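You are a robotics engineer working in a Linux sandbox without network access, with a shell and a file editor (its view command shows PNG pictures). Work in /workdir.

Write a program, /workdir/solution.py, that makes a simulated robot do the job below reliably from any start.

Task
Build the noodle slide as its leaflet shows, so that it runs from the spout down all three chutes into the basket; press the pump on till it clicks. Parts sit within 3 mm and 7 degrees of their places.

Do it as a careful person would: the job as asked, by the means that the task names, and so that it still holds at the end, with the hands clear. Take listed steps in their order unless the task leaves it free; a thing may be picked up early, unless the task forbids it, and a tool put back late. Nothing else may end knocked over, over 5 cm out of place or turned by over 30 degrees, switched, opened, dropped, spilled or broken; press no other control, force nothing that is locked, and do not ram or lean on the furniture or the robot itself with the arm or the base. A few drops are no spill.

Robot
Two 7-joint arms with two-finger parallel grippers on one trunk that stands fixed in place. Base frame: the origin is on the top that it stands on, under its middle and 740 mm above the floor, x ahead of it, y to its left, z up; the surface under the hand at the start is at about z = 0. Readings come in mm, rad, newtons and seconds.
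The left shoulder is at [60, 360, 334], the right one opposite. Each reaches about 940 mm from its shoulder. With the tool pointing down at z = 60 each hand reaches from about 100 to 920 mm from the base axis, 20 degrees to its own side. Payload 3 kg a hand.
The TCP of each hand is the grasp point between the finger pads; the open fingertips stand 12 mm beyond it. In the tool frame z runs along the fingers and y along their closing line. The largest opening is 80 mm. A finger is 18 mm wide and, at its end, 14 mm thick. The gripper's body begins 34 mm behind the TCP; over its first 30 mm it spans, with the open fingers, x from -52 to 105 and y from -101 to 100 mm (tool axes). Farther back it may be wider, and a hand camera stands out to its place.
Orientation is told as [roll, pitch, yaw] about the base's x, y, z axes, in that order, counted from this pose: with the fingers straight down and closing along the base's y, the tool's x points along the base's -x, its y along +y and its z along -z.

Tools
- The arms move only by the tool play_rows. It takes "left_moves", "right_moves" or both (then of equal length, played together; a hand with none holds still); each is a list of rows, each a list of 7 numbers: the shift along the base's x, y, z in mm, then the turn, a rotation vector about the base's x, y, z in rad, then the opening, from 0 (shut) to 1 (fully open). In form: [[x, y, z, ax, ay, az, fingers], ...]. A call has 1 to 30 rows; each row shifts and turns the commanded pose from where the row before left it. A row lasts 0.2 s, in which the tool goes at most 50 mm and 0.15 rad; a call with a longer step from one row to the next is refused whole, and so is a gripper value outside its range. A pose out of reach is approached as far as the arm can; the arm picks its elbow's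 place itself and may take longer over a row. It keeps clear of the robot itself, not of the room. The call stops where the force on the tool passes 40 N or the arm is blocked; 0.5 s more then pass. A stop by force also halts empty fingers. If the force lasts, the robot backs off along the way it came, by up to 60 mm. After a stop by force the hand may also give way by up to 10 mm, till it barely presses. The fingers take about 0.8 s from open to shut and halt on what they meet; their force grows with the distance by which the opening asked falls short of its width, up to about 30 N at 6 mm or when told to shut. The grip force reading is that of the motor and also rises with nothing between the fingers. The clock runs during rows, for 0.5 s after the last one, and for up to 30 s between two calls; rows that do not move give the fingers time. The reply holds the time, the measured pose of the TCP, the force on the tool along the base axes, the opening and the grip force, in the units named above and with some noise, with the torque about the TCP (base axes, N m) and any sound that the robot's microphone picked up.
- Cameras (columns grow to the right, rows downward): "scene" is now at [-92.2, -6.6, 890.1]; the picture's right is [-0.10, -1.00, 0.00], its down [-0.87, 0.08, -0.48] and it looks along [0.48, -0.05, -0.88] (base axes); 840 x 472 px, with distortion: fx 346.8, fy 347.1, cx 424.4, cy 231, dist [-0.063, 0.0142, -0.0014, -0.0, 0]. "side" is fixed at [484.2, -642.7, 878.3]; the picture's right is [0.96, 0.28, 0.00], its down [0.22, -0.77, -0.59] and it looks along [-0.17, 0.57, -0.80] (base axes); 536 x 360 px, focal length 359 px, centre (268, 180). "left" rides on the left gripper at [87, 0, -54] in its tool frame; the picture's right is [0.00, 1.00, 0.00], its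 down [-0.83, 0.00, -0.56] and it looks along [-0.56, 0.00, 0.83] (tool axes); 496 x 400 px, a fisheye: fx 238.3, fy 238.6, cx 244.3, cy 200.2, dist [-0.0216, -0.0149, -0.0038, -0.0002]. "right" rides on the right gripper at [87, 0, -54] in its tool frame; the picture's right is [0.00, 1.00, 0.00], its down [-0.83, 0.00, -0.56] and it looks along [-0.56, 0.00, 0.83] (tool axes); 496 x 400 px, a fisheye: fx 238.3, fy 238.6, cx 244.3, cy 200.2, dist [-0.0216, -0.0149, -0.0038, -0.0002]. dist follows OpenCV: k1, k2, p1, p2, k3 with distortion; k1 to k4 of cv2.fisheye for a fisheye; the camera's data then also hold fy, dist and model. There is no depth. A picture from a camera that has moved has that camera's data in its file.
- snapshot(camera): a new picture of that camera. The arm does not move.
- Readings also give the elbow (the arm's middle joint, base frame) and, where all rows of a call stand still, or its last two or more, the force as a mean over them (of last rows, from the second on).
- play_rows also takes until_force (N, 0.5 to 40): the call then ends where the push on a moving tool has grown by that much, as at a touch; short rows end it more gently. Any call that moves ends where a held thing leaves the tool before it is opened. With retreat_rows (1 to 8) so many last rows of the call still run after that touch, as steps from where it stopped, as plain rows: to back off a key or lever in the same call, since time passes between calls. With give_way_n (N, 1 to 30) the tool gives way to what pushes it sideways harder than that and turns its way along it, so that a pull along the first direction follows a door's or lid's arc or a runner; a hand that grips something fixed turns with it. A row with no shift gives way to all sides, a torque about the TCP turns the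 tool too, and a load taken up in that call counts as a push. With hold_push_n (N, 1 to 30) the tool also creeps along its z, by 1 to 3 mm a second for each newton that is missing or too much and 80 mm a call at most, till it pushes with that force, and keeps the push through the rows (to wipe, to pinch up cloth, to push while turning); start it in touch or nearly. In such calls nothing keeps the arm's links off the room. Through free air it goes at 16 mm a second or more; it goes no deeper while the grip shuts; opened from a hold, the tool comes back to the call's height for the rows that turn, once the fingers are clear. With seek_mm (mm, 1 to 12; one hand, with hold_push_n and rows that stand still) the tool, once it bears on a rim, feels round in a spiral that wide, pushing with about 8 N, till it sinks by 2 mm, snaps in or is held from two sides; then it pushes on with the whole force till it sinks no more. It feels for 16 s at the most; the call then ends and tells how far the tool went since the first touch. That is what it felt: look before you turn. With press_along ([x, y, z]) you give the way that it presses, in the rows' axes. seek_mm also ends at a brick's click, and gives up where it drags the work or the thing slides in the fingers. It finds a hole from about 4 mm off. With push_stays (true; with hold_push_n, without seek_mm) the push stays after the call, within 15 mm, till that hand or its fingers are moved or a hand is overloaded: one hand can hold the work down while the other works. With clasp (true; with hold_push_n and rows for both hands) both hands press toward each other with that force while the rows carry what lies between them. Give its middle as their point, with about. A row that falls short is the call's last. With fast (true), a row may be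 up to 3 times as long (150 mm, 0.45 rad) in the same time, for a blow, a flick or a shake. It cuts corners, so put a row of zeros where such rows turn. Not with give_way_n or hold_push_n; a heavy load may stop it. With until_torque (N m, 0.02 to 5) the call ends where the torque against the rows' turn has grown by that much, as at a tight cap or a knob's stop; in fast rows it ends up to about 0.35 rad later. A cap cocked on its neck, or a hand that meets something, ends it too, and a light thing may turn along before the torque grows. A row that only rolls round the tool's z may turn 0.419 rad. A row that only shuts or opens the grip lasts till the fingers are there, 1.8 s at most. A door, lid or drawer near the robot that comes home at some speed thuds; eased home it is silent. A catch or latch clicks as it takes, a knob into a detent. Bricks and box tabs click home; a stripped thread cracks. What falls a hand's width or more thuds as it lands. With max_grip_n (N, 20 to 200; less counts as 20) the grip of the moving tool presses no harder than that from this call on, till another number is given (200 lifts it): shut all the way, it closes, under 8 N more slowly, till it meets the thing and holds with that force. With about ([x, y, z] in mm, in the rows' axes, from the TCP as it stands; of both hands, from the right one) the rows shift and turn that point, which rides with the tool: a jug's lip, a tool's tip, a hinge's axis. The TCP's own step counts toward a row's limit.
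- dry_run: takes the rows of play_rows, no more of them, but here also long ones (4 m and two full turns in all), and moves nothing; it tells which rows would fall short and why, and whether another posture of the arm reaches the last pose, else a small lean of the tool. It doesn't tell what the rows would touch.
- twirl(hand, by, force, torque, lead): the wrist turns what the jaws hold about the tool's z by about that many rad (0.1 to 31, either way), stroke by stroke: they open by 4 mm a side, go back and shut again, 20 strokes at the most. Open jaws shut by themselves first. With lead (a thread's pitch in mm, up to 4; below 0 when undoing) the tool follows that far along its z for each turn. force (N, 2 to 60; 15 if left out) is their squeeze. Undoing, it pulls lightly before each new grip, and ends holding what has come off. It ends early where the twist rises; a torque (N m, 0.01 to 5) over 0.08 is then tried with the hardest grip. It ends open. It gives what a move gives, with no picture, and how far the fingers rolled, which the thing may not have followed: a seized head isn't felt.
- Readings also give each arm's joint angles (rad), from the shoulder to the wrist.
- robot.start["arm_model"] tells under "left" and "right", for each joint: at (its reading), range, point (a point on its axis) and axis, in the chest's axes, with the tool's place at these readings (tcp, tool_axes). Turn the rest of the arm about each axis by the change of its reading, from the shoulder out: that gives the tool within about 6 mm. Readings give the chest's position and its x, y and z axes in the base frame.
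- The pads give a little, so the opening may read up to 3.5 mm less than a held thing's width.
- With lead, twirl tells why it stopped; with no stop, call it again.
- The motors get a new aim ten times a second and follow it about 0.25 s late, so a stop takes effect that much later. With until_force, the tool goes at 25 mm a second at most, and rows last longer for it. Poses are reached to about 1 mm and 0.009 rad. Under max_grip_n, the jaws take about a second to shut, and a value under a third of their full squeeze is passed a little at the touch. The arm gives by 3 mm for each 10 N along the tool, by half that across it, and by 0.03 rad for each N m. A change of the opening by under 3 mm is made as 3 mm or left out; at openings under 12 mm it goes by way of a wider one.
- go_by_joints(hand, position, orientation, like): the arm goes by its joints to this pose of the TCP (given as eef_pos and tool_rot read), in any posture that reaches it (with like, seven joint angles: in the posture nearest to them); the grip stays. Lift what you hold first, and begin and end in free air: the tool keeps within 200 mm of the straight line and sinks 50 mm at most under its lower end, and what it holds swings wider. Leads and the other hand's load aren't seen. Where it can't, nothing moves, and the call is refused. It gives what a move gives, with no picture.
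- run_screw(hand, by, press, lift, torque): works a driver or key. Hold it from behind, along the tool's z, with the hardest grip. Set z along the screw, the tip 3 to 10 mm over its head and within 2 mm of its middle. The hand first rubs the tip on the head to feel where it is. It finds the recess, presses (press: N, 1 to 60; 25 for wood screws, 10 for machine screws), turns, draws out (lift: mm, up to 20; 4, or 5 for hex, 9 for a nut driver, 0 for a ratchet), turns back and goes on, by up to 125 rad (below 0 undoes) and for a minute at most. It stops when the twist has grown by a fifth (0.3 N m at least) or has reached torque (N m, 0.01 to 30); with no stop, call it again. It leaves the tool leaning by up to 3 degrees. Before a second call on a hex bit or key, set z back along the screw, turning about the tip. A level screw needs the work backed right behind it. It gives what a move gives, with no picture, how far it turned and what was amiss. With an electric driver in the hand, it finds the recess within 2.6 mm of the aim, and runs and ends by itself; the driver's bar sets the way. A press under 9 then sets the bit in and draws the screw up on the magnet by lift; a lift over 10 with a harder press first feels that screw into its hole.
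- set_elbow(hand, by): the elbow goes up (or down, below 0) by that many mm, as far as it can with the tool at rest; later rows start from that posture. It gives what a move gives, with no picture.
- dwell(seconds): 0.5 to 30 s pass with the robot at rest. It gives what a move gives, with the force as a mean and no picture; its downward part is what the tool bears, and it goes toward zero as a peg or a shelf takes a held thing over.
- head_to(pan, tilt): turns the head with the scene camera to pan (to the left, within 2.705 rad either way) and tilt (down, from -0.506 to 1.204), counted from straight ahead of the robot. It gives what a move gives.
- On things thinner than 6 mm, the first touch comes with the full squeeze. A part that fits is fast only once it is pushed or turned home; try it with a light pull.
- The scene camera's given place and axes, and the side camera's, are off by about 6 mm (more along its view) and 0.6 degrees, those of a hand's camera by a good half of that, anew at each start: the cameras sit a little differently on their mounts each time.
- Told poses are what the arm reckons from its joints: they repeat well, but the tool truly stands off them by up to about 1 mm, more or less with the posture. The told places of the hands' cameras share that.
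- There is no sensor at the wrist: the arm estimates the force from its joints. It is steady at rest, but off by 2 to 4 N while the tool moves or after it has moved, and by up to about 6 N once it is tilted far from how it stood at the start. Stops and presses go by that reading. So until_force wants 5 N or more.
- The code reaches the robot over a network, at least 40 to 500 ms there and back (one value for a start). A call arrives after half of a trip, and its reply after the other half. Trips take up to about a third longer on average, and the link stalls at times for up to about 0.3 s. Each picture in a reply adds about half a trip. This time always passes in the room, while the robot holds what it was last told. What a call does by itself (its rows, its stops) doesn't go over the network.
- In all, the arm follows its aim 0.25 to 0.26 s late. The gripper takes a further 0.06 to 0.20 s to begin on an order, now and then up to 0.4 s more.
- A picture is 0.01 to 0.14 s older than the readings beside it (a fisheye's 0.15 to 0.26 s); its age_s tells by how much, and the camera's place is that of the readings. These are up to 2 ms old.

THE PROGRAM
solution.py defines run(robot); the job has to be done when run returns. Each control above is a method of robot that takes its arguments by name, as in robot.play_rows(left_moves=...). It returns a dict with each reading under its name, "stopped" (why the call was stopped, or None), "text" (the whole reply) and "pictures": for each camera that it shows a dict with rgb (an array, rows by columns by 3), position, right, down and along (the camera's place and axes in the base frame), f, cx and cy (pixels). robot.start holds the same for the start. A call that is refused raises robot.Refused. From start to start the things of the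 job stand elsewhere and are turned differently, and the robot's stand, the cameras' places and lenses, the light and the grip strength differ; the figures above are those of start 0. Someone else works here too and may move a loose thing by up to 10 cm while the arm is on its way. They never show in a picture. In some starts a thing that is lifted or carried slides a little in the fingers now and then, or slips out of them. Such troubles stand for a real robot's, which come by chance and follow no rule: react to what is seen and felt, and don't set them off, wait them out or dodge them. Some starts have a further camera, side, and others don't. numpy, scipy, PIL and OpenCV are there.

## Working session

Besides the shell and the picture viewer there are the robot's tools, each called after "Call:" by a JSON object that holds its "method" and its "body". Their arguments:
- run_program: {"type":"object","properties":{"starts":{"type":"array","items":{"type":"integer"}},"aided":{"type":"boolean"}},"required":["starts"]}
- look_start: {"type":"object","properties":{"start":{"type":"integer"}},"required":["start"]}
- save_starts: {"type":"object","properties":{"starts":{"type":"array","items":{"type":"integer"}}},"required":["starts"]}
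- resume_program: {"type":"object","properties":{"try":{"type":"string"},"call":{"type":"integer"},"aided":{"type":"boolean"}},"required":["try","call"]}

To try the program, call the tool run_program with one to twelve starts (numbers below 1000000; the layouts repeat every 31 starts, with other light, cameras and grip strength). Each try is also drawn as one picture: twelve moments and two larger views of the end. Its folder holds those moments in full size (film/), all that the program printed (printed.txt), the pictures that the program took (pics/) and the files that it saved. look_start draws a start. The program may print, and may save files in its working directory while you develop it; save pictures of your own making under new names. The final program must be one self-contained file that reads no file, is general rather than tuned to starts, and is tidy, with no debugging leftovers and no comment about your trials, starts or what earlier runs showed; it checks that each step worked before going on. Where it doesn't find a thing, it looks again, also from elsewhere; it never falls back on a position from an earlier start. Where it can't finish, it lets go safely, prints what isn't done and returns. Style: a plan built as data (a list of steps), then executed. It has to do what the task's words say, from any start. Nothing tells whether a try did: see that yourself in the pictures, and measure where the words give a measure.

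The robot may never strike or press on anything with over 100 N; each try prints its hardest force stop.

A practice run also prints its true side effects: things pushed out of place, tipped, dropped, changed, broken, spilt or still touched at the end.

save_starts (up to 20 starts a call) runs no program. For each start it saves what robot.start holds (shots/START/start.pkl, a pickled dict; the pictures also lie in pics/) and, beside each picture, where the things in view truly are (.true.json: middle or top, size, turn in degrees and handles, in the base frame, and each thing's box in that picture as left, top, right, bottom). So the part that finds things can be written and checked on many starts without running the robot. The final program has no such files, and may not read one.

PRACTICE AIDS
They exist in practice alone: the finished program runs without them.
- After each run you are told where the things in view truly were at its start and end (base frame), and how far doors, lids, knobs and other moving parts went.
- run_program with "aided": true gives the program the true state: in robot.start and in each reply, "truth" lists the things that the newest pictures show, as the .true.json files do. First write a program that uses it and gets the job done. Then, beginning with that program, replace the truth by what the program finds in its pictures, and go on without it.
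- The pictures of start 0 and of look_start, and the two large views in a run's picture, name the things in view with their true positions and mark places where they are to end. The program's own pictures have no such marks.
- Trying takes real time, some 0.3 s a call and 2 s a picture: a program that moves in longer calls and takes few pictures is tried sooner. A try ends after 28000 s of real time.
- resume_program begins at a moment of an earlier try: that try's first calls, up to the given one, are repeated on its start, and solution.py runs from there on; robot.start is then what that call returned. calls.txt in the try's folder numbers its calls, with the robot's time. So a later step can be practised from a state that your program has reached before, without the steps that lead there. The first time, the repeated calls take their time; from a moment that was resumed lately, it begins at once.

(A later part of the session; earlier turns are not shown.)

```bash
cd /workdir && wc src/* && cat src/a_geometry.py src/b_shapes.py src/b_tkinds.py
```

```text
    99    323   2537 src/a_geometry.py
   113    741   6161 src/b_shapes.py
   126    966   6728 src/b_tkinds.py
   188   1158   8922 src/c_arm.py
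    34    228   1767 src/d_colours.py
    96    555   4508 src/d_views.py
   154   1035   7791 src/e_fit.py
   150    983   8225 src/f_find.py
   103    440   4506 src/g_rig.py
   124    793   7016 src/h_room.py
   272   1704  14306 src/i_plan.py
   371   2280  19686 src/j_shop.py
   290   1450  14395 src/k_work.py
    77    281   2614 src/l_job.py
  2197  12937 109162 total
import collections
import functools
import itertools
from dataclasses import dataclass, field, replace

import cv2
import numpy as np
from scipy import ndimage
from scipy.spatial import cKDTree
from scipy.spatial.transform import Rotation

# ---------------------------------------------------------------------------
# Geometry. Lengths are in mm; a pose is a 4 x 4 matrix.
# ---------------------------------------------------------------------------

X, Y, Z = np.eye(3)
FINGERS_DOWN = np.diag([-1.0, 1.0, -1.0, 1.0])


def unit(v):
    return v / (np.linalg.norm(v, axis=-1, keepdims=True) + 1e-12)


def shift(*offset):
    T = np.eye(4)
    T[:3, 3] = np.ravel(offset)
    return T


def spin(vector):
    """The pose that turns by a rotation vector."""
    T = np.eye(4)
    T[:3, :3] = cv2.Rodrigues(np.array(vector, float))[0]
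    return T


def turn(axis, degrees):
    return spin(unit(np.asarray(axis, float)) * np.radians(degrees))


def frame(x, z, origin):
    """The pose with this z axis, and an x axis as near to x as can be."""
    z = unit(np.asarray(z, float))
    y = unit(np.cross(z, x))
    T = shift(origin)
    T[:3, :3] = np.column_stack([np.cross(y, z), y, z])
    return T


def inv(T):
    return np.linalg.inv(T)


def apply(T, points):
    return np.asarray(points) @ T[:3, :3].T + T[:3, 3]


def place_of(T):
    return T[:3, 3]


def nudged(T, step):
    """The pose shifted by step[:3] and turned by step[3:] about its origin."""
    return shift(place_of(T) + step[:3]) @ spin(step[3:]) @ shift(-place_of(T)) @ T


def step_between(A, B):
    """The step that nudges A onto B."""
    vector = Rotation.from_matrix(B[:3, :3] @ A[:3, :3].T).as_rotvec()
    return np.concatenate([place_of(B) - place_of(A), vector])


def gap_between(A, B):
    """Distance in mm and angle in degrees between two poses."""
    step = step_between(A, B)
    return np.linalg.norm(step[:3]), np.degrees(np.linalg.norm(step[3:]))


def poses_between(A, B, mm, rad):
    """Evenly spaced poses after A, up to B."""
    step = step_between(A, B)
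    count = int(max(np.linalg.norm(step[:3]) / mm, np.linalg.norm(step[3:]) / rad)) + 1
    return [nudged(A, step * (i + 1) / count) for i in range(count)]


def yaw_of(T):
    return np.degrees(np.arctan2(T[1, 0] - T[0, 1], T[0, 0] + T[1, 1]))


def tilt_of(T):
    return np.degrees(np.arccos(np.clip(T[2, 2], -1, 1)))


def upright(x, y, z, yaw):
    return shift(x, y, z) @ turn(Z, yaw)


def wrap(angle, period=360.0):
    return (angle + period / 2) % period - period / 2


# ---------------------------------------------------------------------------
# Shapes of the parts. Each has its origin in the middle of its foot, z up.
# ---------------------------------------------------------------------------

PEG_LENGTH = 14.0
COLOURS = ("green", "blue", "red", "yellow", "dark", "straw", "white", "pale", "any")


class Mesh:
    """Coloured sheets of quads, with samples along their edges (to fit) and on their faces (to collide)."""

    def __init__(self, *sheets, spacing=2.5):
        triangles, edges, colours, skin = [], [], [], {}
        for colour, grid in sheets:
            a, b, c, d = grid[:-1, :-1], grid[:-1, 1:], grid[1:, 1:], grid[1:, :-1]
            normals = unit(np.cross(c - a, d - b))
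            triangles += [np.stack(t, axis=2).reshape(-1, 3, 3) for t in ((a, b, c), (a, c, d))]
            rings = np.concatenate([normals[:1], normals, normals[-1:]])
            closed = np.allclose(grid[:, 0], grid[:, -1])
            ends = (normals[:, -1:], normals[:, :1]) if closed else (normals[:, :1], normals[:, -1:])
            columns = np.concatenate([ends[0], normals, ends[1]], axis=1)
            last = -1 if closed else None
            edges += [np.stack([grid[:, :-1], grid[:, 1:], rings[:-1], rings[1:]], axis=2).reshape(-1, 4, 3),
                      np.stack([grid[:-1], grid[1:], columns[:, :-1], columns[:, 1:]], axis=2)[:, :last].reshape(-1, 4, 3)]
            colours += [COLOURS.index(colour)] * (len(edges[-1]) + len(edges[-2]))
            for quad in np.stack([a, b, c, d], axis=2).reshape(-1, 4, 3):
                sides = np.linalg.norm(quad - np.roll(quad, -1, axis=0), axis=1)
                s, t = (np.linspace(0, 1, int(max(sides[i], sides[i + 2]) / spacing) + 2) for i in (0, 1))
                s, t = s[:, None, None], t[None, :, None]
                patch = (1 - t) * ((1 - s) * quad[0] + s * quad[1]) + t * ((1 - s) * quad[3] + s * quad[2])
                skin.setdefault(colour, []).append(patch.reshape(-1, 3))
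        triangles = np.concatenate(triangles)
        normals = np.cross(triangles[:, 1] - triangles[:, 0], triangles[:, 2] - triangles[:, 0])
        solid = np.linalg.norm(normals, axis=1) > 1e-6
        self.triangles, self.normals = triangles[solid], unit(normals[solid])
        self._sample_edges(np.concatenate(edges), np.array(colours), spacing)
        self.patches = {colour: thinned(np.concatenate(points), spacing) for colour, points in skin.items()}
        self.skin = np.concatenate(list(self.patches.values()))
        self.corners = np.unique(self.triangles.reshape(-1, 3).round(3), axis=0)
        self.middle = (self.corners.min(axis=0) + self.corners.max(axis=0)) / 2
        self.radius = np.linalg.norm(self.corners - self.middle, axis=1).max()

    def _sample_edges(self, edges, colours, spacing):
        length = np.linalg.norm(edges[:, 1] - edges[:, 0], axis=1)
        bend = np.sum(edges[:, 2] * edges[:, 3], axis=1)
        keep = (length > 0.1) & (bend < 0.9999)
        edges, length, bend, colours = edges[keep], length[keep], bend[keep], colours[keep]
        count = np.maximum(np.round(length / spacing), 1).astype(int)
        index = np.repeat(np.arange(len(edges)), count)
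        along = np.concatenate([(np.arange(n) + 0.5) / n for n in count])[:, None]
        self.edge_points = edges[index, 0] * (1 - along) + edges[index, 1] * along
        self.edge_spans = ((edges[:, 1] - edges[:, 0]) / count[:, None])[index]
        self.edge_faces = edges[index, 2:]
        self.edge_sharp = bend[index] < 0.8
        self.edge_colours = colours[index]

    def depth(self, eye, rays):
        """How far unit rays from the eye go till they meet the mesh (inf where they miss)."""
        corners = self.triangles - eye
        offsets = np.sum(corners[:, 0] * self.normals, axis=1)
        facing = offsets < 0
        corners, offsets, normals = corners[facing], offsets[facing], self.normals[facing]
        sides = np.cross(corners, np.roll(corners, -1, axis=1)).astype(np.float32)
        single = rays.astype(np.float32)
        ray, face = np.nonzero((single @ sides[:, 0].T <= 0) & (single @ sides[:, 1].T <= 0)
                               & (single @ sides[:, 2].T <= 0))
        depth = np.full(len(rays), np.inf)
        np.minimum.at(depth, ray, np.abs(offsets[face] / (np.sum(rays[ray] * normals[face], axis=1) - 1e-9)))
        return depth


def thinned(points, spacing):
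    """One of the points from each cube of this size."""
    return points[np.unique(np.floor(points / spacing).astype(int), axis=0, return_index=True)[1]]


def lathe(profile, sides=24, sweep=(0, 360)):
    """A profile of (radius, height), listed with the solid on its left, turned about z."""
    radius, height = np.transpose(profile)[:, :, None]
    angle = np.radians(np.linspace(*sweep, sides + 1))
    return np.stack(np.broadcast_arrays(radius * np.cos(angle), radius * np.sin(angle), height), axis=2)


def square(profile):
    """Like lathe, with a square section; the profile gives half widths."""
    return lathe([(r * np.sqrt(2), z) for r, z in profile], 4, (45, 405))


def tray(half_x, half_y, profile):
    """Like lathe, drawn out to a rectangle with round corners."""
    quarters = [lathe(profile, 3, (90 * k, 90 * k + 90)) + [sx * half_x, sy * half_y, 0]
                for k, (sx, sy) in enumerate([(1, 1), (-1, 1), (-1, -1), (1, -1)])]
    return np.concatenate(quarters + [quarters[0][:, :1]], axis=1)


def peg(z):
    return square([(6, z), (6, z + PEG_LENGTH - 1.5), (4.5, z + PEG_LENGTH), (0, z + PEG_LENGTH)])


def socket():
    """The mouth of the socket in a part's foot."""
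    return square([(0, -0.05), (6.4, -0.05), (6.4, 0.05)])


def trough(start, end, outer, inner):
    """The lower half of a pipe that runs along x."""
    angle = np.radians(np.linspace(180, 360, 13))
    arc = np.column_stack([np.zeros(13), np.cos(angle), np.sin(angle)])
    section = np.concatenate([arc * outer, arc[::-1] * inner, arc[:1] * outer])
    core = np.concatenate([arc, arc[::-1], arc[:1]]) * (outer + inner) / 2
    return np.stack([core + X * start, section + X * start, section + X * end, core + X * end])


@dataclass(eq=False)
class Grip:
    """A way to take a part: the pads' middle on the origin of the pose, closing along its y."""
    pose: np.ndarray
    width: float
    pitches: tuple          # degrees by which the hand may lean about the closing line
    cost: float = 0.0
    all_round: bool = True  # it may be turned about the part's axis


@dataclass(eq=False)
class Kind:
    name: str
    colour: str             # what it is looked for by
    mesh: Mesh
    attitudes: tuple = ((0, 0),)    # (roll, pitch) in degrees, in which it can come to rest
    grips: tuple = ()
    rivals: tuple = ()      # moves of it that leave it looking much the same
    count: int = 1
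    round_body: bool = False
    keyed: bool = False     # round, but for a square socket
    top: float = 0.0        # height of the face under its peg
    band: float = 200.0     # it is looked for up to this height
    yaws: tuple = ()        # the ways it can face, if not all


POSTS = {"black post": ("dark", -108.0, 70.0), "red post": ("red", -30.0, 8.0),
         "first green post": ("green", 37.5, -70.0), "second green post": ("green", 90.0, 17.5),
         "third green post": ("green", 2.5, 70.0)}
POST_TOP, BASIN_FLOOR, RING = 36.0, 4.0, (-76.0, -62.0)
CHUTE_AXIS = shift(0, 0, 42.3) @ turn(Y, 5)
TUMBLED = tuple((0, pitch) for pitch in (0, 23, 45, 65, 90, 112))
STEEP, SIDEWAYS = (0, 15, 30, 45), (60, 75, 90, 105, 120, 135, 150, 180)
AWKWARD = 5.0           # the cost of a grip that is for need only


def cylinder(radius, low, high, sides=24):
    return lathe([(0, low), (radius, low), (radius, high), (0, high)], sides)


def basin_mesh():
    sheets = [("blue", tray(123.65, 98.25, [(0, 0), (8, 0), (11, 34.3), (8.8, 34.3), (5.8, BASIN_FLOOR)]))]
    for colour, x, y in POSTS.values():
        sheets += [(colour, cylinder(15.45, 0, POST_TOP) + [x, y, 0]), (colour, peg(POST_TOP) + [x, y, 0])]
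    around = np.radians(np.arange(-90, 271, 30))
    tube = np.column_stack([32.2 + 2 * np.cos(around), 11.9 + 2 * np.sin(around)])
    return Mesh(*sheets, ("white", lathe(tube) + [*RING, 0]), spacing=3.5)


def leaflet_mesh():
    section = np.array([[0, -97, 5], [0, -95, 4], [0, 56, 265], [0, 54, 266], [0, -97, 5]], float)
    core = np.tile(section[:4].mean(axis=0), (5, 1))
    return Mesh(("white", np.stack([core - X * 210, section - X * 210, section + X * 210, core + X * 210])), spacing=7)


def chute_mesh():
    end_plate = lathe([(0, -87.5), (19.5, -87.5), (19.5, -85.5), (0, -85.5)], 12, (-90, 90))
    return Mesh(("green", apply(CHUTE_AXIS, trough(-87.5, 87.4, 20.0, 16.9))),
                ("green", apply(CHUTE_AXIS @ turn(Y, 90), end_plate)),
                ("green", cylinder(12.7, 0, 23)), spacing=3)


def spout_mesh():
    nozzle = lathe([(0, 12.7), (5.6, 12.7), (5.6, 28.5), (3, 32), (0, 32)], 12) + [42.3, 0, 0]
    return Mesh(("yellow", cylinder(13.6, 0, 35.7)), ("yellow", nozzle),
                ("yellow", apply(shift(0, 0, 28.2) @ turn(Y, 90), cylinder(5.5, 10, 42, 12))))


def dish_mesh():
    bowl = lathe([(0, 0), (13.9, 0), (13.9, 15.1), (26.9, 34.3), (21, 28.9)])
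    return Mesh(("red", bowl), ("any", lathe([(21, 28.9), (0, 28.9)])), ("any", socket()))


def basket_mesh():
    profile = [(0, 0), (28.9, 0), (38, 49.6), (41.1, 50.5), (38.1, 50.6), (26.9, 2.7), (0, 2.7)]
    return Mesh(("straw", lathe(profile, 32)), spacing=3)


def pad_mesh():
    """The back half of a finger's pad, in the tool frame with the hand shut."""
    outline = np.array([[1, 0, -1], [-1, 0, -1], [-1, 0, 1], [1, 0, 1], [1, 0, -1]]) * [9.8, 0, 7.07]
    return Mesh(("dark", np.stack([outline + 3 * Y, outline + 9.2 * Y, 0 * outline + 9.2 * Y]) + 1.33 * Z), spacing=1)


def pegged_kind(name, colour, peg_colour, radius, height, low_grip, **more):
    grips = [Grip(shift(0, 0, height - 8.5), 2 * radius, STEEP), Grip(shift(0, 0, low_grip), 2 * radius, SIDEWAYS),
             Grip(shift(0, 0, height - 10), 2 * radius, SIDEWAYS[:4], 3.0),
             *(Grip(shift(0, 0, z), 2 * radius, (45, *SIDEWAYS[:6]), AWKWARD) for z in (4, height / 2, height - 4))]
    if height + PEG_LENGTH < 65:
        grips.append(Grip(shift(0, 0, (height + PEG_LENGTH) / 2) @ turn(X, 90), height + PEG_LENGTH, (0,), AWKWARD))
    mesh = Mesh((colour, cylinder(radius, 0, height)), (peg_colour, peg(height)), ("any", socket()))
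    end_for_end = shift(0, 0, height) @ turn(X, 180)
    return Kind(name, colour, mesh, grips=grips, rivals=(end_for_end,), round_body=True, keyed=True, top=height, **more)


def chute_grips():
    """Across the trough, by the foot, or by one wall at an angle below its rim."""
    grips = [Grip(CHUTE_AXIS @ shift(x, 0, -1), 40.0, (0, 15, 30), abs(x) / 20, False) for x in range(-60, 61, 20)]
    grips.append(Grip(shift(0, 0, 6) @ turn(Z, 90), 25.6, SIDEWAYS, all_round=False))
    for x, side, angle in itertools.product((0, -25, 25, -50, 50), (0, 180), (20, 30)):
        inner, rim = 16.9 * np.cos(np.radians(angle)), 16.9 * np.sin(np.radians(angle))
        wall = shift(x, 0, 0) @ turn(Z, side) @ turn(X, -angle) @ shift(0, (20 + inner) / 2, 10 - rim)
        grips.append(Grip(CHUTE_AXIS @ wall, 20 - inner, (0, 15), AWKWARD + abs(x) / 20, False))
    return grips


PAD = Kind("pad", "dark", pad_mesh())
BASIN = Kind("basin", "blue", basin_mesh(), rivals=(turn(Z, 180),))
LEAFLET = Kind("leaflet", "white", leaflet_mesh(), band=50.0, yaws=tuple(range(-120, -59, 4)),
               rivals=tuple(shift(x, 0, 0) for x in range(-190, 191, 20)))
JOINT = pegged_kind("joint", "green", "pale", 15.05, 42.0, 9.5, attitudes=TUMBLED, count=6)
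PUMP = pegged_kind("pump", "dark", "dark", 20.0, 45.0, 11, attitudes=TUMBLED)
RISER = pegged_kind("riser", "white", "white", 12.0, 140.0, 80, attitudes=((0, 0), (0, 90)))
DISH = Kind("dish", "red", dish_mesh(), ((0, 0), (0, 30), (0, 69), (0, 180)), round_body=True, keyed=True,
            grips=(Grip(shift(0, 0, 33.5), 53.6, (0, 15, 30)), Grip(shift(0, 0, 5.5), 27.8, (75, 90, 105, 120, 150, 180))))
BASKET = Kind("basket", "straw", basket_mesh(), ((0, 0), (0, 13), (0, 76), (0, 180)), round_body=True,
              grips=(Grip(shift(0, 36, 39) @ turn(X, -12.5), 5.0, STEEP), Grip(shift(0, 0, 9), 63.0, SIDEWAYS, 3.0)))
SPOUT = Kind("spout", "yellow", spout_mesh(),
             ((0, 0), (0, 22), (0, -22), (25, 0), (-25, 0), (90, 10), (-90, 10), (180, 0)),
             grips=(Grip(shift(0, 0, 26), 27.6, STEEP), Grip(shift(0, 0, 9), 27.6, SIDEWAYS)))
CHUTE = Kind("chute", "green", chute_mesh(),
             ((0, 0), (0, 12), (0, -14), (0, -24), (22, 0), (-22, 0), (80, 0), (-80, 0), (180, -5)),
             chute_grips(), (turn(Z, 180), CHUTE_AXIS @ turn(Z, 180) @ inv(CHUTE_AXIS)), count=3)
PARTS = (BASKET, DISH, PUMP, SPOUT, CHUTE, JOINT, RISER)
```

```bash
cd /workdir && cat src/c_arm.py src/d_colours.py src/d_views.py src/e_fit.py
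```

```text
# ---------------------------------------------------------------------------
# The robot's own shape and kinematics
# ---------------------------------------------------------------------------

MAX_OPENING = 80.0
CAMERA_ON_TOOL = frame(Y, [-0.5623, 0.0, 0.8269], [86.6, 0.0, -53.4])

# Boxes in the tool frame, as (lowest corner, highest corner).
PALM_BOXES = np.array([
    [[-20, -101, -60], [20, 101, -34]],
    [[-30, -102, -110], [30, 102, -52]],
    [[-52, -19, -83], [-28, 19, -44]],
    [[-46, -46, -250], [46, 46, -105]],
    [[-32, -92, -162], [32, 100, -105]],
    [[28, -7, -98], [84, 7, -66]],
    [[75, -15, -82], [112, 15, -46]],
], float)
CAMERA_BOXES = [5, 6]
FINGER_BOXES = np.array([
    [[-9, 0, -7], [9, 14.5, 12]],
    [[-10, 3, -17], [10, 21, -7]],
    [[-10.5, 4, -35], [10.5, 26.5, -17]],
], float)
HAND_EXTENT = np.array([[[-52, -102, -250], [112, 102, 12]]], float)
PAD_MIDDLE = 2.0
FAR = 25.0              # gaps count up to here


@functools.lru_cache
def hand_boxes(opening):
    one = FINGER_BOXES + Y * opening / 2
    other = one.copy()
    other[:, :, 1] = -one[:, ::-1, 1]
    return np.concatenate([PALM_BOXES, one, other])


def box_corners(boxes):
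    return np.concatenate([list(itertools.product(*box.T)) for box in boxes])


@functools.cache
def hand_skin(opening):
    """Points on the hand's faces."""
    points = []
    for low, high in hand_boxes(opening):
        grid = np.array(list(itertools.product(*(np.linspace(a, b, int((b - a) / 8) + 2) for a, b in zip(low, high)))))
        points.append(grid[((grid == low) | (grid == high)).any(axis=1)])
    return np.concatenate(points)


def box_distances(points, boxes):
    """How far each point is from the nearest box."""
    points = np.ascontiguousarray(points.T)
    outside = np.maximum(np.maximum(boxes[:, 0, :, None] - points, points - boxes[:, 1, :, None]), 0)
    return np.sqrt((outside * outside).sum(axis=1).min(axis=0))


class Cloud:
    """Points, kept in small clusters so that those near a hand are quickly found."""

    def __init__(self, points):
        self.tree = cKDTree(points)
        self.clusters = points[np.pad(self.tree.indices, (0, -len(points) % 24), "edge")].reshape(-1, 24, 3)
        self.centres = self.clusters.mean(axis=1)
        self.radii = np.linalg.norm(self.clusters - self.centres[:, None], axis=2).max(axis=1)

    def gap(self, tool, opening):
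        """The gap to a hand, up to FAR."""
        axes, place, boxes = tool[:3, :3], place_of(tool), hand_boxes(opening)
        near = box_distances((self.centres - place) @ axes, HAND_EXTENT) - self.radii < FAR
        distances, radii = box_distances((self.centres[near] - place) @ axes, boxes), self.radii[near]
        points = self.clusters[near][distances - radii < (distances + radii).min(initial=FAR)].reshape(-1, 3)
        return box_distances((points - place) @ axes, boxes).min(initial=FAR)


class Arm:
    """Kinematics of one arm, for many postures at once, and balls that enclose its links."""

    def __init__(self, start, side):
        model = start["arm_model"][side]
        chest = shift(start["chest position"])
        chest[:3, :3] = np.transpose(start["chest axes"])
        self.at = np.array(model["at"])
        self.low, self.high = np.transpose(model["range"])
        self.points = apply(chest, model["point"])
        self.axes = unit(np.array(model["axis"]) @ chest[:3, :3].T)
        self.tool = chest @ frame(model["tool_axes"][0], model["tool_axes"][2], model["tcp"])
        self.shoulder = self.points[1]
        self.sense = np.sign(self.axes[0, 2])
        self.twists = np.zeros((7, 4, 4))
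        self.twists[:, :3, :3] = np.cross(np.eye(3), self.axes[:, None])
        self.twists[:, :3, 3] = np.cross(self.points, self.axes)
        self._enclose_links()

    def _enclose_links(self):
        _, shoulder, bend, elbow, wrist, _, flange = self.points
        _, pitch2, _, pitch4, roll5, pitch6, _ = self.axes
        upper = unit(bend - shoulder)
        fore = roll5 * np.sign(roll5 @ (wrist - elbow))
        along = self.tool[:3, 2]
        balls = [(0, shoulder - Z * d, 62) for d in (280, 235, 190, 145, 100)]
        pedestal = len(balls)
        balls += [(0, shoulder - pitch2 * d, 60) for d in (20, 75)]
        balls += [(1, shoulder + pitch2 * d, 60) for d in (20, 75)]
        balls += [(1, shoulder + upper * d, 60) for d in (110, 170)]
        balls += [(2, bend - upper * d, 57) for d in (90, 40)]
        balls += [(2, elbow + pitch4 * d, 55) for d in (15, 60)]
        balls += [(3, elbow - pitch4 * d, 55) for d in (15, 60)]
        balls += [(3, wrist - fore * d, 58) for d in (330, 280)]
        balls += [(4, wrist - fore * a + pitch6 * b, r) for a, b, r in
                  ((220, 0, 60), (175, 45, 50), (120, 80, 36), (70, 88, 36), (0, 45, 58), (0, 78, 54))]
        balls += [(5, wrist, 52), (5, flange - along * 100, 52), (5, flange - along * 140, 52)]
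        balls += [(6, flange - along * 40, 48)]
        self.ball_link = np.array([b[0] for b in balls])
        self.ball_centre = np.array([[*b[1], 1.0] for b in balls])
        self.ball_radius = np.array([b[2] for b in balls], float)
        self.berth = self.ball_radius + np.where(np.arange(len(balls)) < pedestal, 41, 10)  # the robot keeps this off

    def links(self, q):
        """How each link has moved since the model's readings: (postures, 7, 4, 4)."""
        angle = (np.atleast_2d(q) - self.at)[:, :, None, None]
        moved = np.eye(4) + np.sin(angle) * self.twists + (1 - np.cos(angle)) * (self.twists @ self.twists)
        for i in range(1, 7):
            moved[:, i] = moved[:, i - 1] @ moved[:, i]
        return moved

    def tools(self, q):
        return self.links(q)[:, 6] @ self.tool

    def balls(self, q):
        return (self.links(q)[:, self.ball_link, :3] @ self.ball_centre[:, :, None])[..., 0]

    def solve(self, q, goals, rounds):
        """Least joint motion from q towards tool poses; also tells which were reached."""
        q = np.array(np.atleast_2d(q), float)
        lever = 250.0
        for k in range(rounds + 1):
            moved = self.links(q)
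            tool = moved[:, 6] @ self.tool
            twist = Rotation.from_matrix(goals[..., :3, :3] @ tool[:, :3, :3].transpose(0, 2, 1)).as_rotvec()
            error = np.hstack([(goals[..., :3, 3] - tool[:, :3, 3]) / lever, twist])
            size = np.linalg.norm(error, axis=1, keepdims=True)
            if k == rounds or size.max() < 1e-3:
                break
            axes = (moved[:, :, :3, :3] @ self.axes[:, :, None])[..., 0]
            points = (moved[:, :, :3, :3] @ self.points[:, :, None])[..., 0] + moved[:, :, :3, 3]
            J = np.concatenate([np.cross(axes, tool[:, None, :3, 3] - points) / lever, axes], axis=2)
            error *= np.minimum(1, 0.5 / (size + 1e-9))
            for _ in range(2):
                normal = J.transpose(0, 2, 1) @ J + 2e-3 * np.eye(6)
                step = (J @ np.linalg.solve(normal, error[:, :, None]))[..., 0]
                pinned = ((q >= self.high) & (step > 0)) | ((q <= self.low) & (step < 0))
                if not pinned.any():
                    break
                J = J * ~pinned[:, :, None]
            q = np.clip(q + step, self.low, self.high)
        return q, size[:, 0] < 5e-3

    def follow(self, q, poses):
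        """The postures in which the arm goes through the poses, or None where it can't."""
        postures = []
        for pose in poses:
            (q,), (reached,) = self.solve(q, pose, 5)
            if not reached or self.slack(q) < 0.03:
                return None
            postures.append(q)
        return np.array(postures)

    def postures(self, goals, swings=(0.0, -0.6, 0.6, -1.2, 1.2)):
        """Postures with the elbow swung to either side: (goals, swings, 7), and which reach."""
        goals = np.repeat(np.reshape(goals, (-1, 4, 4)), len(swings), axis=0)
        swing = np.resize(swings, len(goals))
        flange = goals[:, :3, 3] - 200 * goals[:, :3, 2] - self.shoulder
        bearing = np.arctan2(flange[:, 1], flange[:, 0])
        far = np.clip((np.hypot(flange[:, 0], flange[:, 1]) - 300) / 450, 0, 1)
        yaw = np.arctan2(-goals[:, 1, 0] - goals[:, 0, 1], goals[:, 1, 1] - goals[:, 0, 0])
        middle = (self.low[6] + self.high[6]) / 2
        roll = middle + wrap(self.sense * (bearing - yaw) - middle, 2 * np.pi)
        seeds = np.column_stack([self.sense * bearing + 0.9 * swing, 0.2 + 0.6 * far + 0.3 * np.abs(swing),
                                 -swing, 2.6 - 1.3 * far, 0.7 * swing, np.full(len(goals), 1.0), roll])
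        q, reached = self.solve(np.clip(seeds, self.low, self.high), goals, 30)
        return q.reshape(-1, len(swings), 7), reached.reshape(-1, len(swings))

    def slack(self, q):
        """How far the tightest joint is from its end, in rad."""
        return np.minimum(q - self.low, self.high - q).min(axis=-1)


# ---------------------------------------------------------------------------
# Pictures
# ---------------------------------------------------------------------------

def ramp(value, low, high):
    return np.clip((value - low) / (high - low), 0, 1)


def colour_maps(rgb):
    """How well each pixel fits each colour. The wooden top in the picture sets the white balance."""
    r, g, b = np.moveaxis(np.log(cv2.GaussianBlur(rgb, (0, 0), 0.6) + 8), -1, 0)
    red, blue = r - g, b - g
    wood = (red > 0.08) & (red < 0.5) & (blue < -0.22) & (blue > -0.55)
    light = g - np.median(g[g > 3])
    if wood.mean() > 0.05:
        red = red - np.clip(np.median(red[wood]) - 0.235, -0.08, 0.08)
        blue = blue - np.clip(np.median(blue[wood]) + 0.35, -0.08, 0.08)
        light = g - np.median(g[wood])
    cool, orange = blue - red, red + 0.3 * blue
    green = ramp(red + 0.5 * blue, -0.08, -0.18) * ramp(red, 0.13, 0.05) * ramp(blue, -0.1, -0.25)
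    neutral = ramp(cool, 0.2, 0.05) * (1 - green)
    scarlet = ramp(red, 0.42, 0.6)
    ringed = ndimage.binary_fill_holes(cv2.dilate(np.uint8(red > 0.42), np.ones((3, 3))))
    return {"green": green,
            "pale": green * ramp(red, -0.25, -0.1),
            "blue": ramp(cool, 0.05, 0.35) * ramp(blue, -0.05, 0.08),
            "red": np.maximum(scarlet, cv2.erode(np.float32(ringed), np.ones((5, 5)))),
            "yellow": ramp(blue, -0.55, -0.75) * ramp(orange, 0.04, -0.02) * ramp(red, 0.05, 0.12),
            "straw": ramp(blue, -0.42, -0.52) * ramp(orange, -0.02, 0.03) * ramp(red, 0.5, 0.42),
            "dark": neutral * ramp(cool, -0.45, -0.3) * ramp(light, 0.2, -0.15),
            "white": neutral * ramp(cool, -0.52, -0.32) * ramp(light, -0.3, 0.0),
            "any": np.zeros_like(red)}


def sample(image, pixels):
    """The image's values at fractional pixels, of any array shape."""
    flat = np.asarray(pixels, np.float32).reshape(-1, 2)
    width = 4096
    padded = np.resize(flat, (len(flat) // width + 1, width, 2)) if len(flat) > width else flat[None]
    values = cv2.remap(image, padded, None, cv2.INTER_LINEAR, borderMode=cv2.BORDER_REPLICATE)
    return values.reshape(-1, *image.shape[2:])[:len(flat)].reshape(pixels.shape[:-1] + image.shape[2:])


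def box_depth(eye, rays, boxes):
    """How far unit rays go till they meet one of the boxes."""
    depth = np.full(len(rays), np.inf)
    for box in boxes:
        reach = (box - eye)[:, None] / (rays + 1e-9)
        enter, leave = reach.min(axis=0).max(axis=1), reach.max(axis=0).min(axis=1)
        depth = np.where((enter < leave) & (enter > 0), np.minimum(depth, enter), depth)
    return depth


def ball_depth(eye, rays, centres, radii):
    """How far unit rays go till they meet one of the balls."""
    offsets = centres - eye
    along = rays @ offsets.T
    inside = radii ** 2 - np.sum(offsets ** 2, axis=1) + along ** 2
    met = (inside > 0) & (along > 0)
    return np.where(met, along - np.sqrt(np.abs(inside)), np.inf).min(axis=1, initial=np.inf)


class View:
    """A picture, where it was taken from, and what the robot itself hides in it."""

    def __init__(self, picture, told, mount, hands, balls, pads):
        self.rgb = np.asarray(picture["rgb"], np.float32)
        self.told, self.mount = told, mount
        self.hands, self.balls, self.pads = hands, balls, pads
        self.focal = np.array([picture["f"], picture.get("fy", picture["f"])])
        self.centre = np.array([picture["cx"], picture["cy"]]) - 0.5
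        self.fisheye = picture.get("model") == "fisheye"
        self.distortion = np.array(picture.get("dist", np.zeros(5)), float)
        self.colours = colour_maps(self.rgb)
        self._robot_depth = None

    @property
    def pose(self):
        return self.told @ self.mount

    @property
    def eye(self):
        return place_of(self.pose)

    def pixels(self, points):
        pose = self.pose
        x, y, z = np.moveaxis((points - place_of(pose)) @ pose[:3, :3], -1, 0)
        k = self.distortion
        if self.fisheye:
            r = np.hypot(x, y) + 1e-9
            t = np.arctan2(r, z)
            t2 = np.minimum(t * t, 1.7)
            scale = t * (1 + t2 * (k[0] + t2 * (k[1] + t2 * (k[2] + t2 * k[3])))) / r
            u, v = x * scale, y * scale
        else:
            a, b = x / np.maximum(z, 1.0), y / np.maximum(z, 1.0)
            r2 = np.minimum(a * a + b * b, 4.0)
            scale = 1 + r2 * (k[0] + r2 * (k[1] + r2 * k[4]))
            u = a * scale + 2 * k[2] * a * b + k[3] * (r2 + 2 * a * a)
            v = b * scale + 2 * k[3] * a * b + k[2] * (r2 + 2 * b * b)
        return np.stack([u, v], axis=-1) * self.focal + self.centre

    def rays(self, pixels):
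        """Unit rays through pixels, in the base frame."""
        matrix = np.array([[self.focal[0], 0, self.centre[0]], [0, self.focal[1], self.centre[1]], [0, 0, 1]])
        undistort = cv2.fisheye.undistortPoints if self.fisheye else cv2.undistortPoints
        flat = undistort(np.asarray(pixels, float).reshape(-1, 1, 2), matrix, self.distortion)[:, 0]
        return unit(np.column_stack([flat, np.ones(len(flat))])) @ self.pose[:3, :3].T

    def _depth_of_robot(self):
        height, width = self.rgb.shape[:2]
        grid = np.stack(np.meshgrid(np.arange(0, width, 3), np.arange(0, height, 3)), axis=-1)
        rays = self.rays(grid)
        depth = ball_depth(self.eye, rays, self.balls[:, :3], self.balls[:, 3])
        for tool, boxes in self.hands:
            depth = np.minimum(depth, box_depth(apply(inv(tool), self.eye), rays @ tool[:3, :3], boxes))
        depth = np.minimum(depth, 1e5).reshape(grid.shape[:2]).astype(np.float32)
        if self.fisheye:
            depth[np.linalg.norm(grid - self.centre, axis=-1) > 1.0 * self.focal[0]] = 0
        depth[[0, -1]] = depth[:, [0, -1]] = 0
        return cv2.erode(depth, np.ones((3, 3)))

    def shows(self, points, pixels):
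        """Which points are in the picture and not behind the robot."""
        if self._robot_depth is None:
            self._robot_depth = self._depth_of_robot()
        cell = np.clip(np.round(pixels / 3).astype(int), 0, np.array(self._robot_depth.shape[::-1]) - 1)
        return np.linalg.norm(points - self.eye, axis=-1) < self._robot_depth[cell[..., 1], cell[..., 0]]


# ---------------------------------------------------------------------------
# Fitting a shape's edges to pictures
# ---------------------------------------------------------------------------

CONVINCING = 0.16     # the least likeness at which a thing counts as seen
GAMMA = 2.2           # blur is even only in linear light
DEBUG = False  #DEV


@dataclass(eq=False)
class Thing:
    kind: "Kind"
    pose: np.ndarray
    views: list = field(default_factory=list)       # pictures that show it where it now is
    clicked: bool = False

    @property
    def middle(self):
        return apply(self.pose, self.kind.mesh.middle)

    @property
    def skin(self):
        return apply(self.pose, self.kind.mesh.skin)


def hidden_by(things, eye, points):
    """Which points lie behind one of the things."""
    distance = np.linalg.norm(points - eye, axis=1)
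    rays = (points - eye) / distance[:, None]
    hidden = np.zeros(len(points), bool)
    for thing in things:
        offset, radius = thing.middle - eye, thing.kind.mesh.radius
        along = rays @ offset
        near = (offset @ offset - along ** 2 < radius ** 2) & (along - radius < distance) & ~hidden
        if near.any():
            depth = thing.kind.mesh.depth(apply(inv(thing.pose), eye), rays[near] @ thing.pose[:3, :3])
            hidden[near] = depth < distance[near] - 2.0
    return hidden


@dataclass
class Edges:
    """A thing's visible edge samples in one view, and where the picture has edges near them."""
    points: np.ndarray
    across: np.ndarray      # px that a sample moves across its edge for a shift of 1 mm
    length: np.ndarray      # px of edge that it stands for
    offset: np.ndarray      # px to the edge in the picture
    merit: np.ndarray


def match_edges(view, thing, others, reach):
    """Looks up to reach px to both sides of each visible edge sample."""
    mesh, pose, eye = thing.kind.mesh, thing.pose, view.eye
    own_eye = apply(inv(pose), eye)
    facing = np.einsum("nkj,nj->nk", mesh.edge_faces, mesh.edge_points - own_eye) < 0
    outline = facing[:, 0] != facing[:, 1]
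    index = np.flatnonzero(outline | (facing[:, 0] & mesh.edge_sharp))
    if thing not in view.pads:
        points = apply(pose, mesh.edge_points[index])
        index = index[view.shows(points, view.pixels(points))]
    stride = len(index) // 600 + 1
    index = index[::stride]
    distance = np.linalg.norm(mesh.edge_points[index] - own_eye, axis=1)
    rays = (mesh.edge_points[index] - own_eye) / distance[:, None]
    across = np.cross(rays, mesh.edge_spans[index])
    length = np.linalg.norm(across, axis=1) * stride * view.focal[0] / distance
    across = unit(across) * np.sign(np.sum(across * mesh.edge_faces[index].sum(axis=1), axis=1))[:, None]
    points = apply(pose, mesh.edge_points[index])
    keep = (mesh.depth(own_eye, unit(rays + across * 1e-4)) > distance - 1.5) & ~hidden_by(others, eye, points)
    if keep.sum() < 8:
        return None
    index, points, distance, length = index[keep], points[keep], distance[keep], length[keep]
    across = across[keep] @ pose[:3, :3].T
    middle = view.pixels(points)
    stroke = view.pixels(points + across * (distance / view.focal[0])[:, None]) - middle
    steps = np.arange(-round(2 * reach) - 5, round(2 * reach) + 6) / 2
    line = middle[:, None] + stroke[:, None] * steps[:, None]
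    rgb, match = sample(view.rgb, line), np.zeros(line.shape[:2])
    for colour in np.unique(mesh.edge_colours[index]):
        own = mesh.edge_colours[index] == colour
        match[own] = sample(view.colours[COLOURS[colour]], line[own])
    light = rgb ** GAMMA / 255
    slope = np.linalg.norm(light[:, 5:-3] - light[:, 3:-5], axis=2)
    contrast = np.linalg.norm(rgb[:, 5:-3] - rgb[:, 3:-5], axis=2) / (rgb[:, 4:-4].mean(axis=2) + 40)
    drop = (match[:, :-8] + match[:, 2:-6] - match[:, 6:-2] - match[:, 8:]) / 2
    merit = contrast / (contrast + 0.15) * (0.6 + 0.6 * drop * outline[index, None])
    peak = (slope[:, 1:-1] >= slope[:, :-2]) & (slope[:, 1:-1] > slope[:, 2:])
    merit = merit[:, 1:-1] * peak
    steps = steps[5:-5]
    best = np.argmax(merit * (1 - 0.5 * (steps / reach) ** 2), axis=1)
    row = np.arange(len(best))
    before, at, after = (slope[row, best + k] for k in range(3))
    offset = steps[best] + np.clip(0.25 * (after - before) / (2 * at - before - after + 1e-6), -0.3, 0.3)
    return Edges(points, across * (view.focal[0] / distance)[:, None], length, offset, merit[row, best])


def stiffness(pose, about, sigmas):
    """Weights that tie a pose to a guess: three sigmas in mm, three in degrees, along the axes of about."""
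    lever = np.cross(np.eye(3), place_of(about) - place_of(pose))
    rows = np.block([[np.eye(3), -lever], [np.zeros((3, 3)), np.eye(3)]])
    rows = np.kron(np.eye(2), about[:3, :3].T) @ rows
    rows /= (np.array(sigmas) * np.repeat([1, np.pi / 180], 3))[:, None]
    return rows.T @ rows


def fit(things, views, others=(), reaches=(4, 3, 2, 2), ties=None, mounts=()):
    """Moves the things (and the camera mounts that are given) till their edges meet those in the views.

    ties maps a thing to a pose that is guessed for it and the stiffness of that guess."""
    size = 6 * (len(things) + len(mounts))
    for reach in reaches:
        rows, offsets, weights = [np.zeros((0, size))], [np.zeros(0)], [np.zeros(0)]
        for view, thing in [(v, t) for v in views for t in (*things, *(v.pads if mounts else ()))]:
            edges = match_edges(view, thing, [t for t in (*things, *others) if t is not thing], reach)
            if edges is None:
                continue
            J = np.zeros((len(edges.points), size))
            if thing in things:
                k = things.index(thing)
                J[:, 6 * k:6 * k + 6] = np.hstack([edges.across, np.cross(edges.points - place_of(thing.pose), edges.across)])
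            for k, mount in enumerate(mounts, len(things)):
                if mount is view.mount:
                    axes = view.pose[:3, :3]
                    J[:, 6 * k:6 * k + 6] = -np.hstack([edges.across @ axes, np.cross(edges.points - view.eye, edges.across) @ axes])
            rows.append(J)
            offsets.append(edges.offset)
            weights.append(edges.merit * edges.length / max(1.0, edges.length.sum() / 250))
        J, offset, weight = np.concatenate(rows), np.concatenate(offsets), np.concatenate(weights)
        tied = np.diag(np.resize([0.05] * 3 + [20.0] * 3, size))
        pull = np.zeros(size)
        guesses = [(thing.pose, *(ties or {}).get(thing, (thing.pose, np.zeros((6, 6))))) for thing in things]
        guesses += [(mount, np.eye(4), stiffness(mount, mount, [2, 2, 5, 0.3, 0.3, 0.3])) for mount in mounts]
        for k, (now, guess, stiff) in enumerate(guesses):
            tied[6 * k:6 * k + 6, 6 * k:6 * k + 6] += stiff
            pull[6 * k:6 * k + 6] = stiff @ step_between(now, guess)
        step = np.zeros(size)
        for tolerance in (0.7 * reach, 0.4 * reach, 0.25 * reach):
            w = weight / (1 + ((offset - J @ step) / tolerance) ** 2)
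            step = np.linalg.solve(J.T @ (J * w[:, None]) + tied, J.T @ (w * offset) + pull)
        for k, thing in enumerate(things):
            thing.pose = nudged(thing.pose, step[6 * k:6 * k + 6])
        for k, mount in enumerate(mounts, len(things)):
            mount[:] = mount @ nudged(np.eye(4), step[6 * k:6 * k + 6])


def edge_support(thing, views, others=()):
    """How well the pictures bear out the thing's edges, from 0 to about 0.7."""
    found = [e for e in (match_edges(v, thing, others, 2) for v in views) if e is not None]
    if not found:
        return 0.0
    return (sum(np.sum(e.length * e.merit / (1 + (e.offset / 0.7) ** 2)) for e in found)
            / sum(e.length.sum() for e in found))
```

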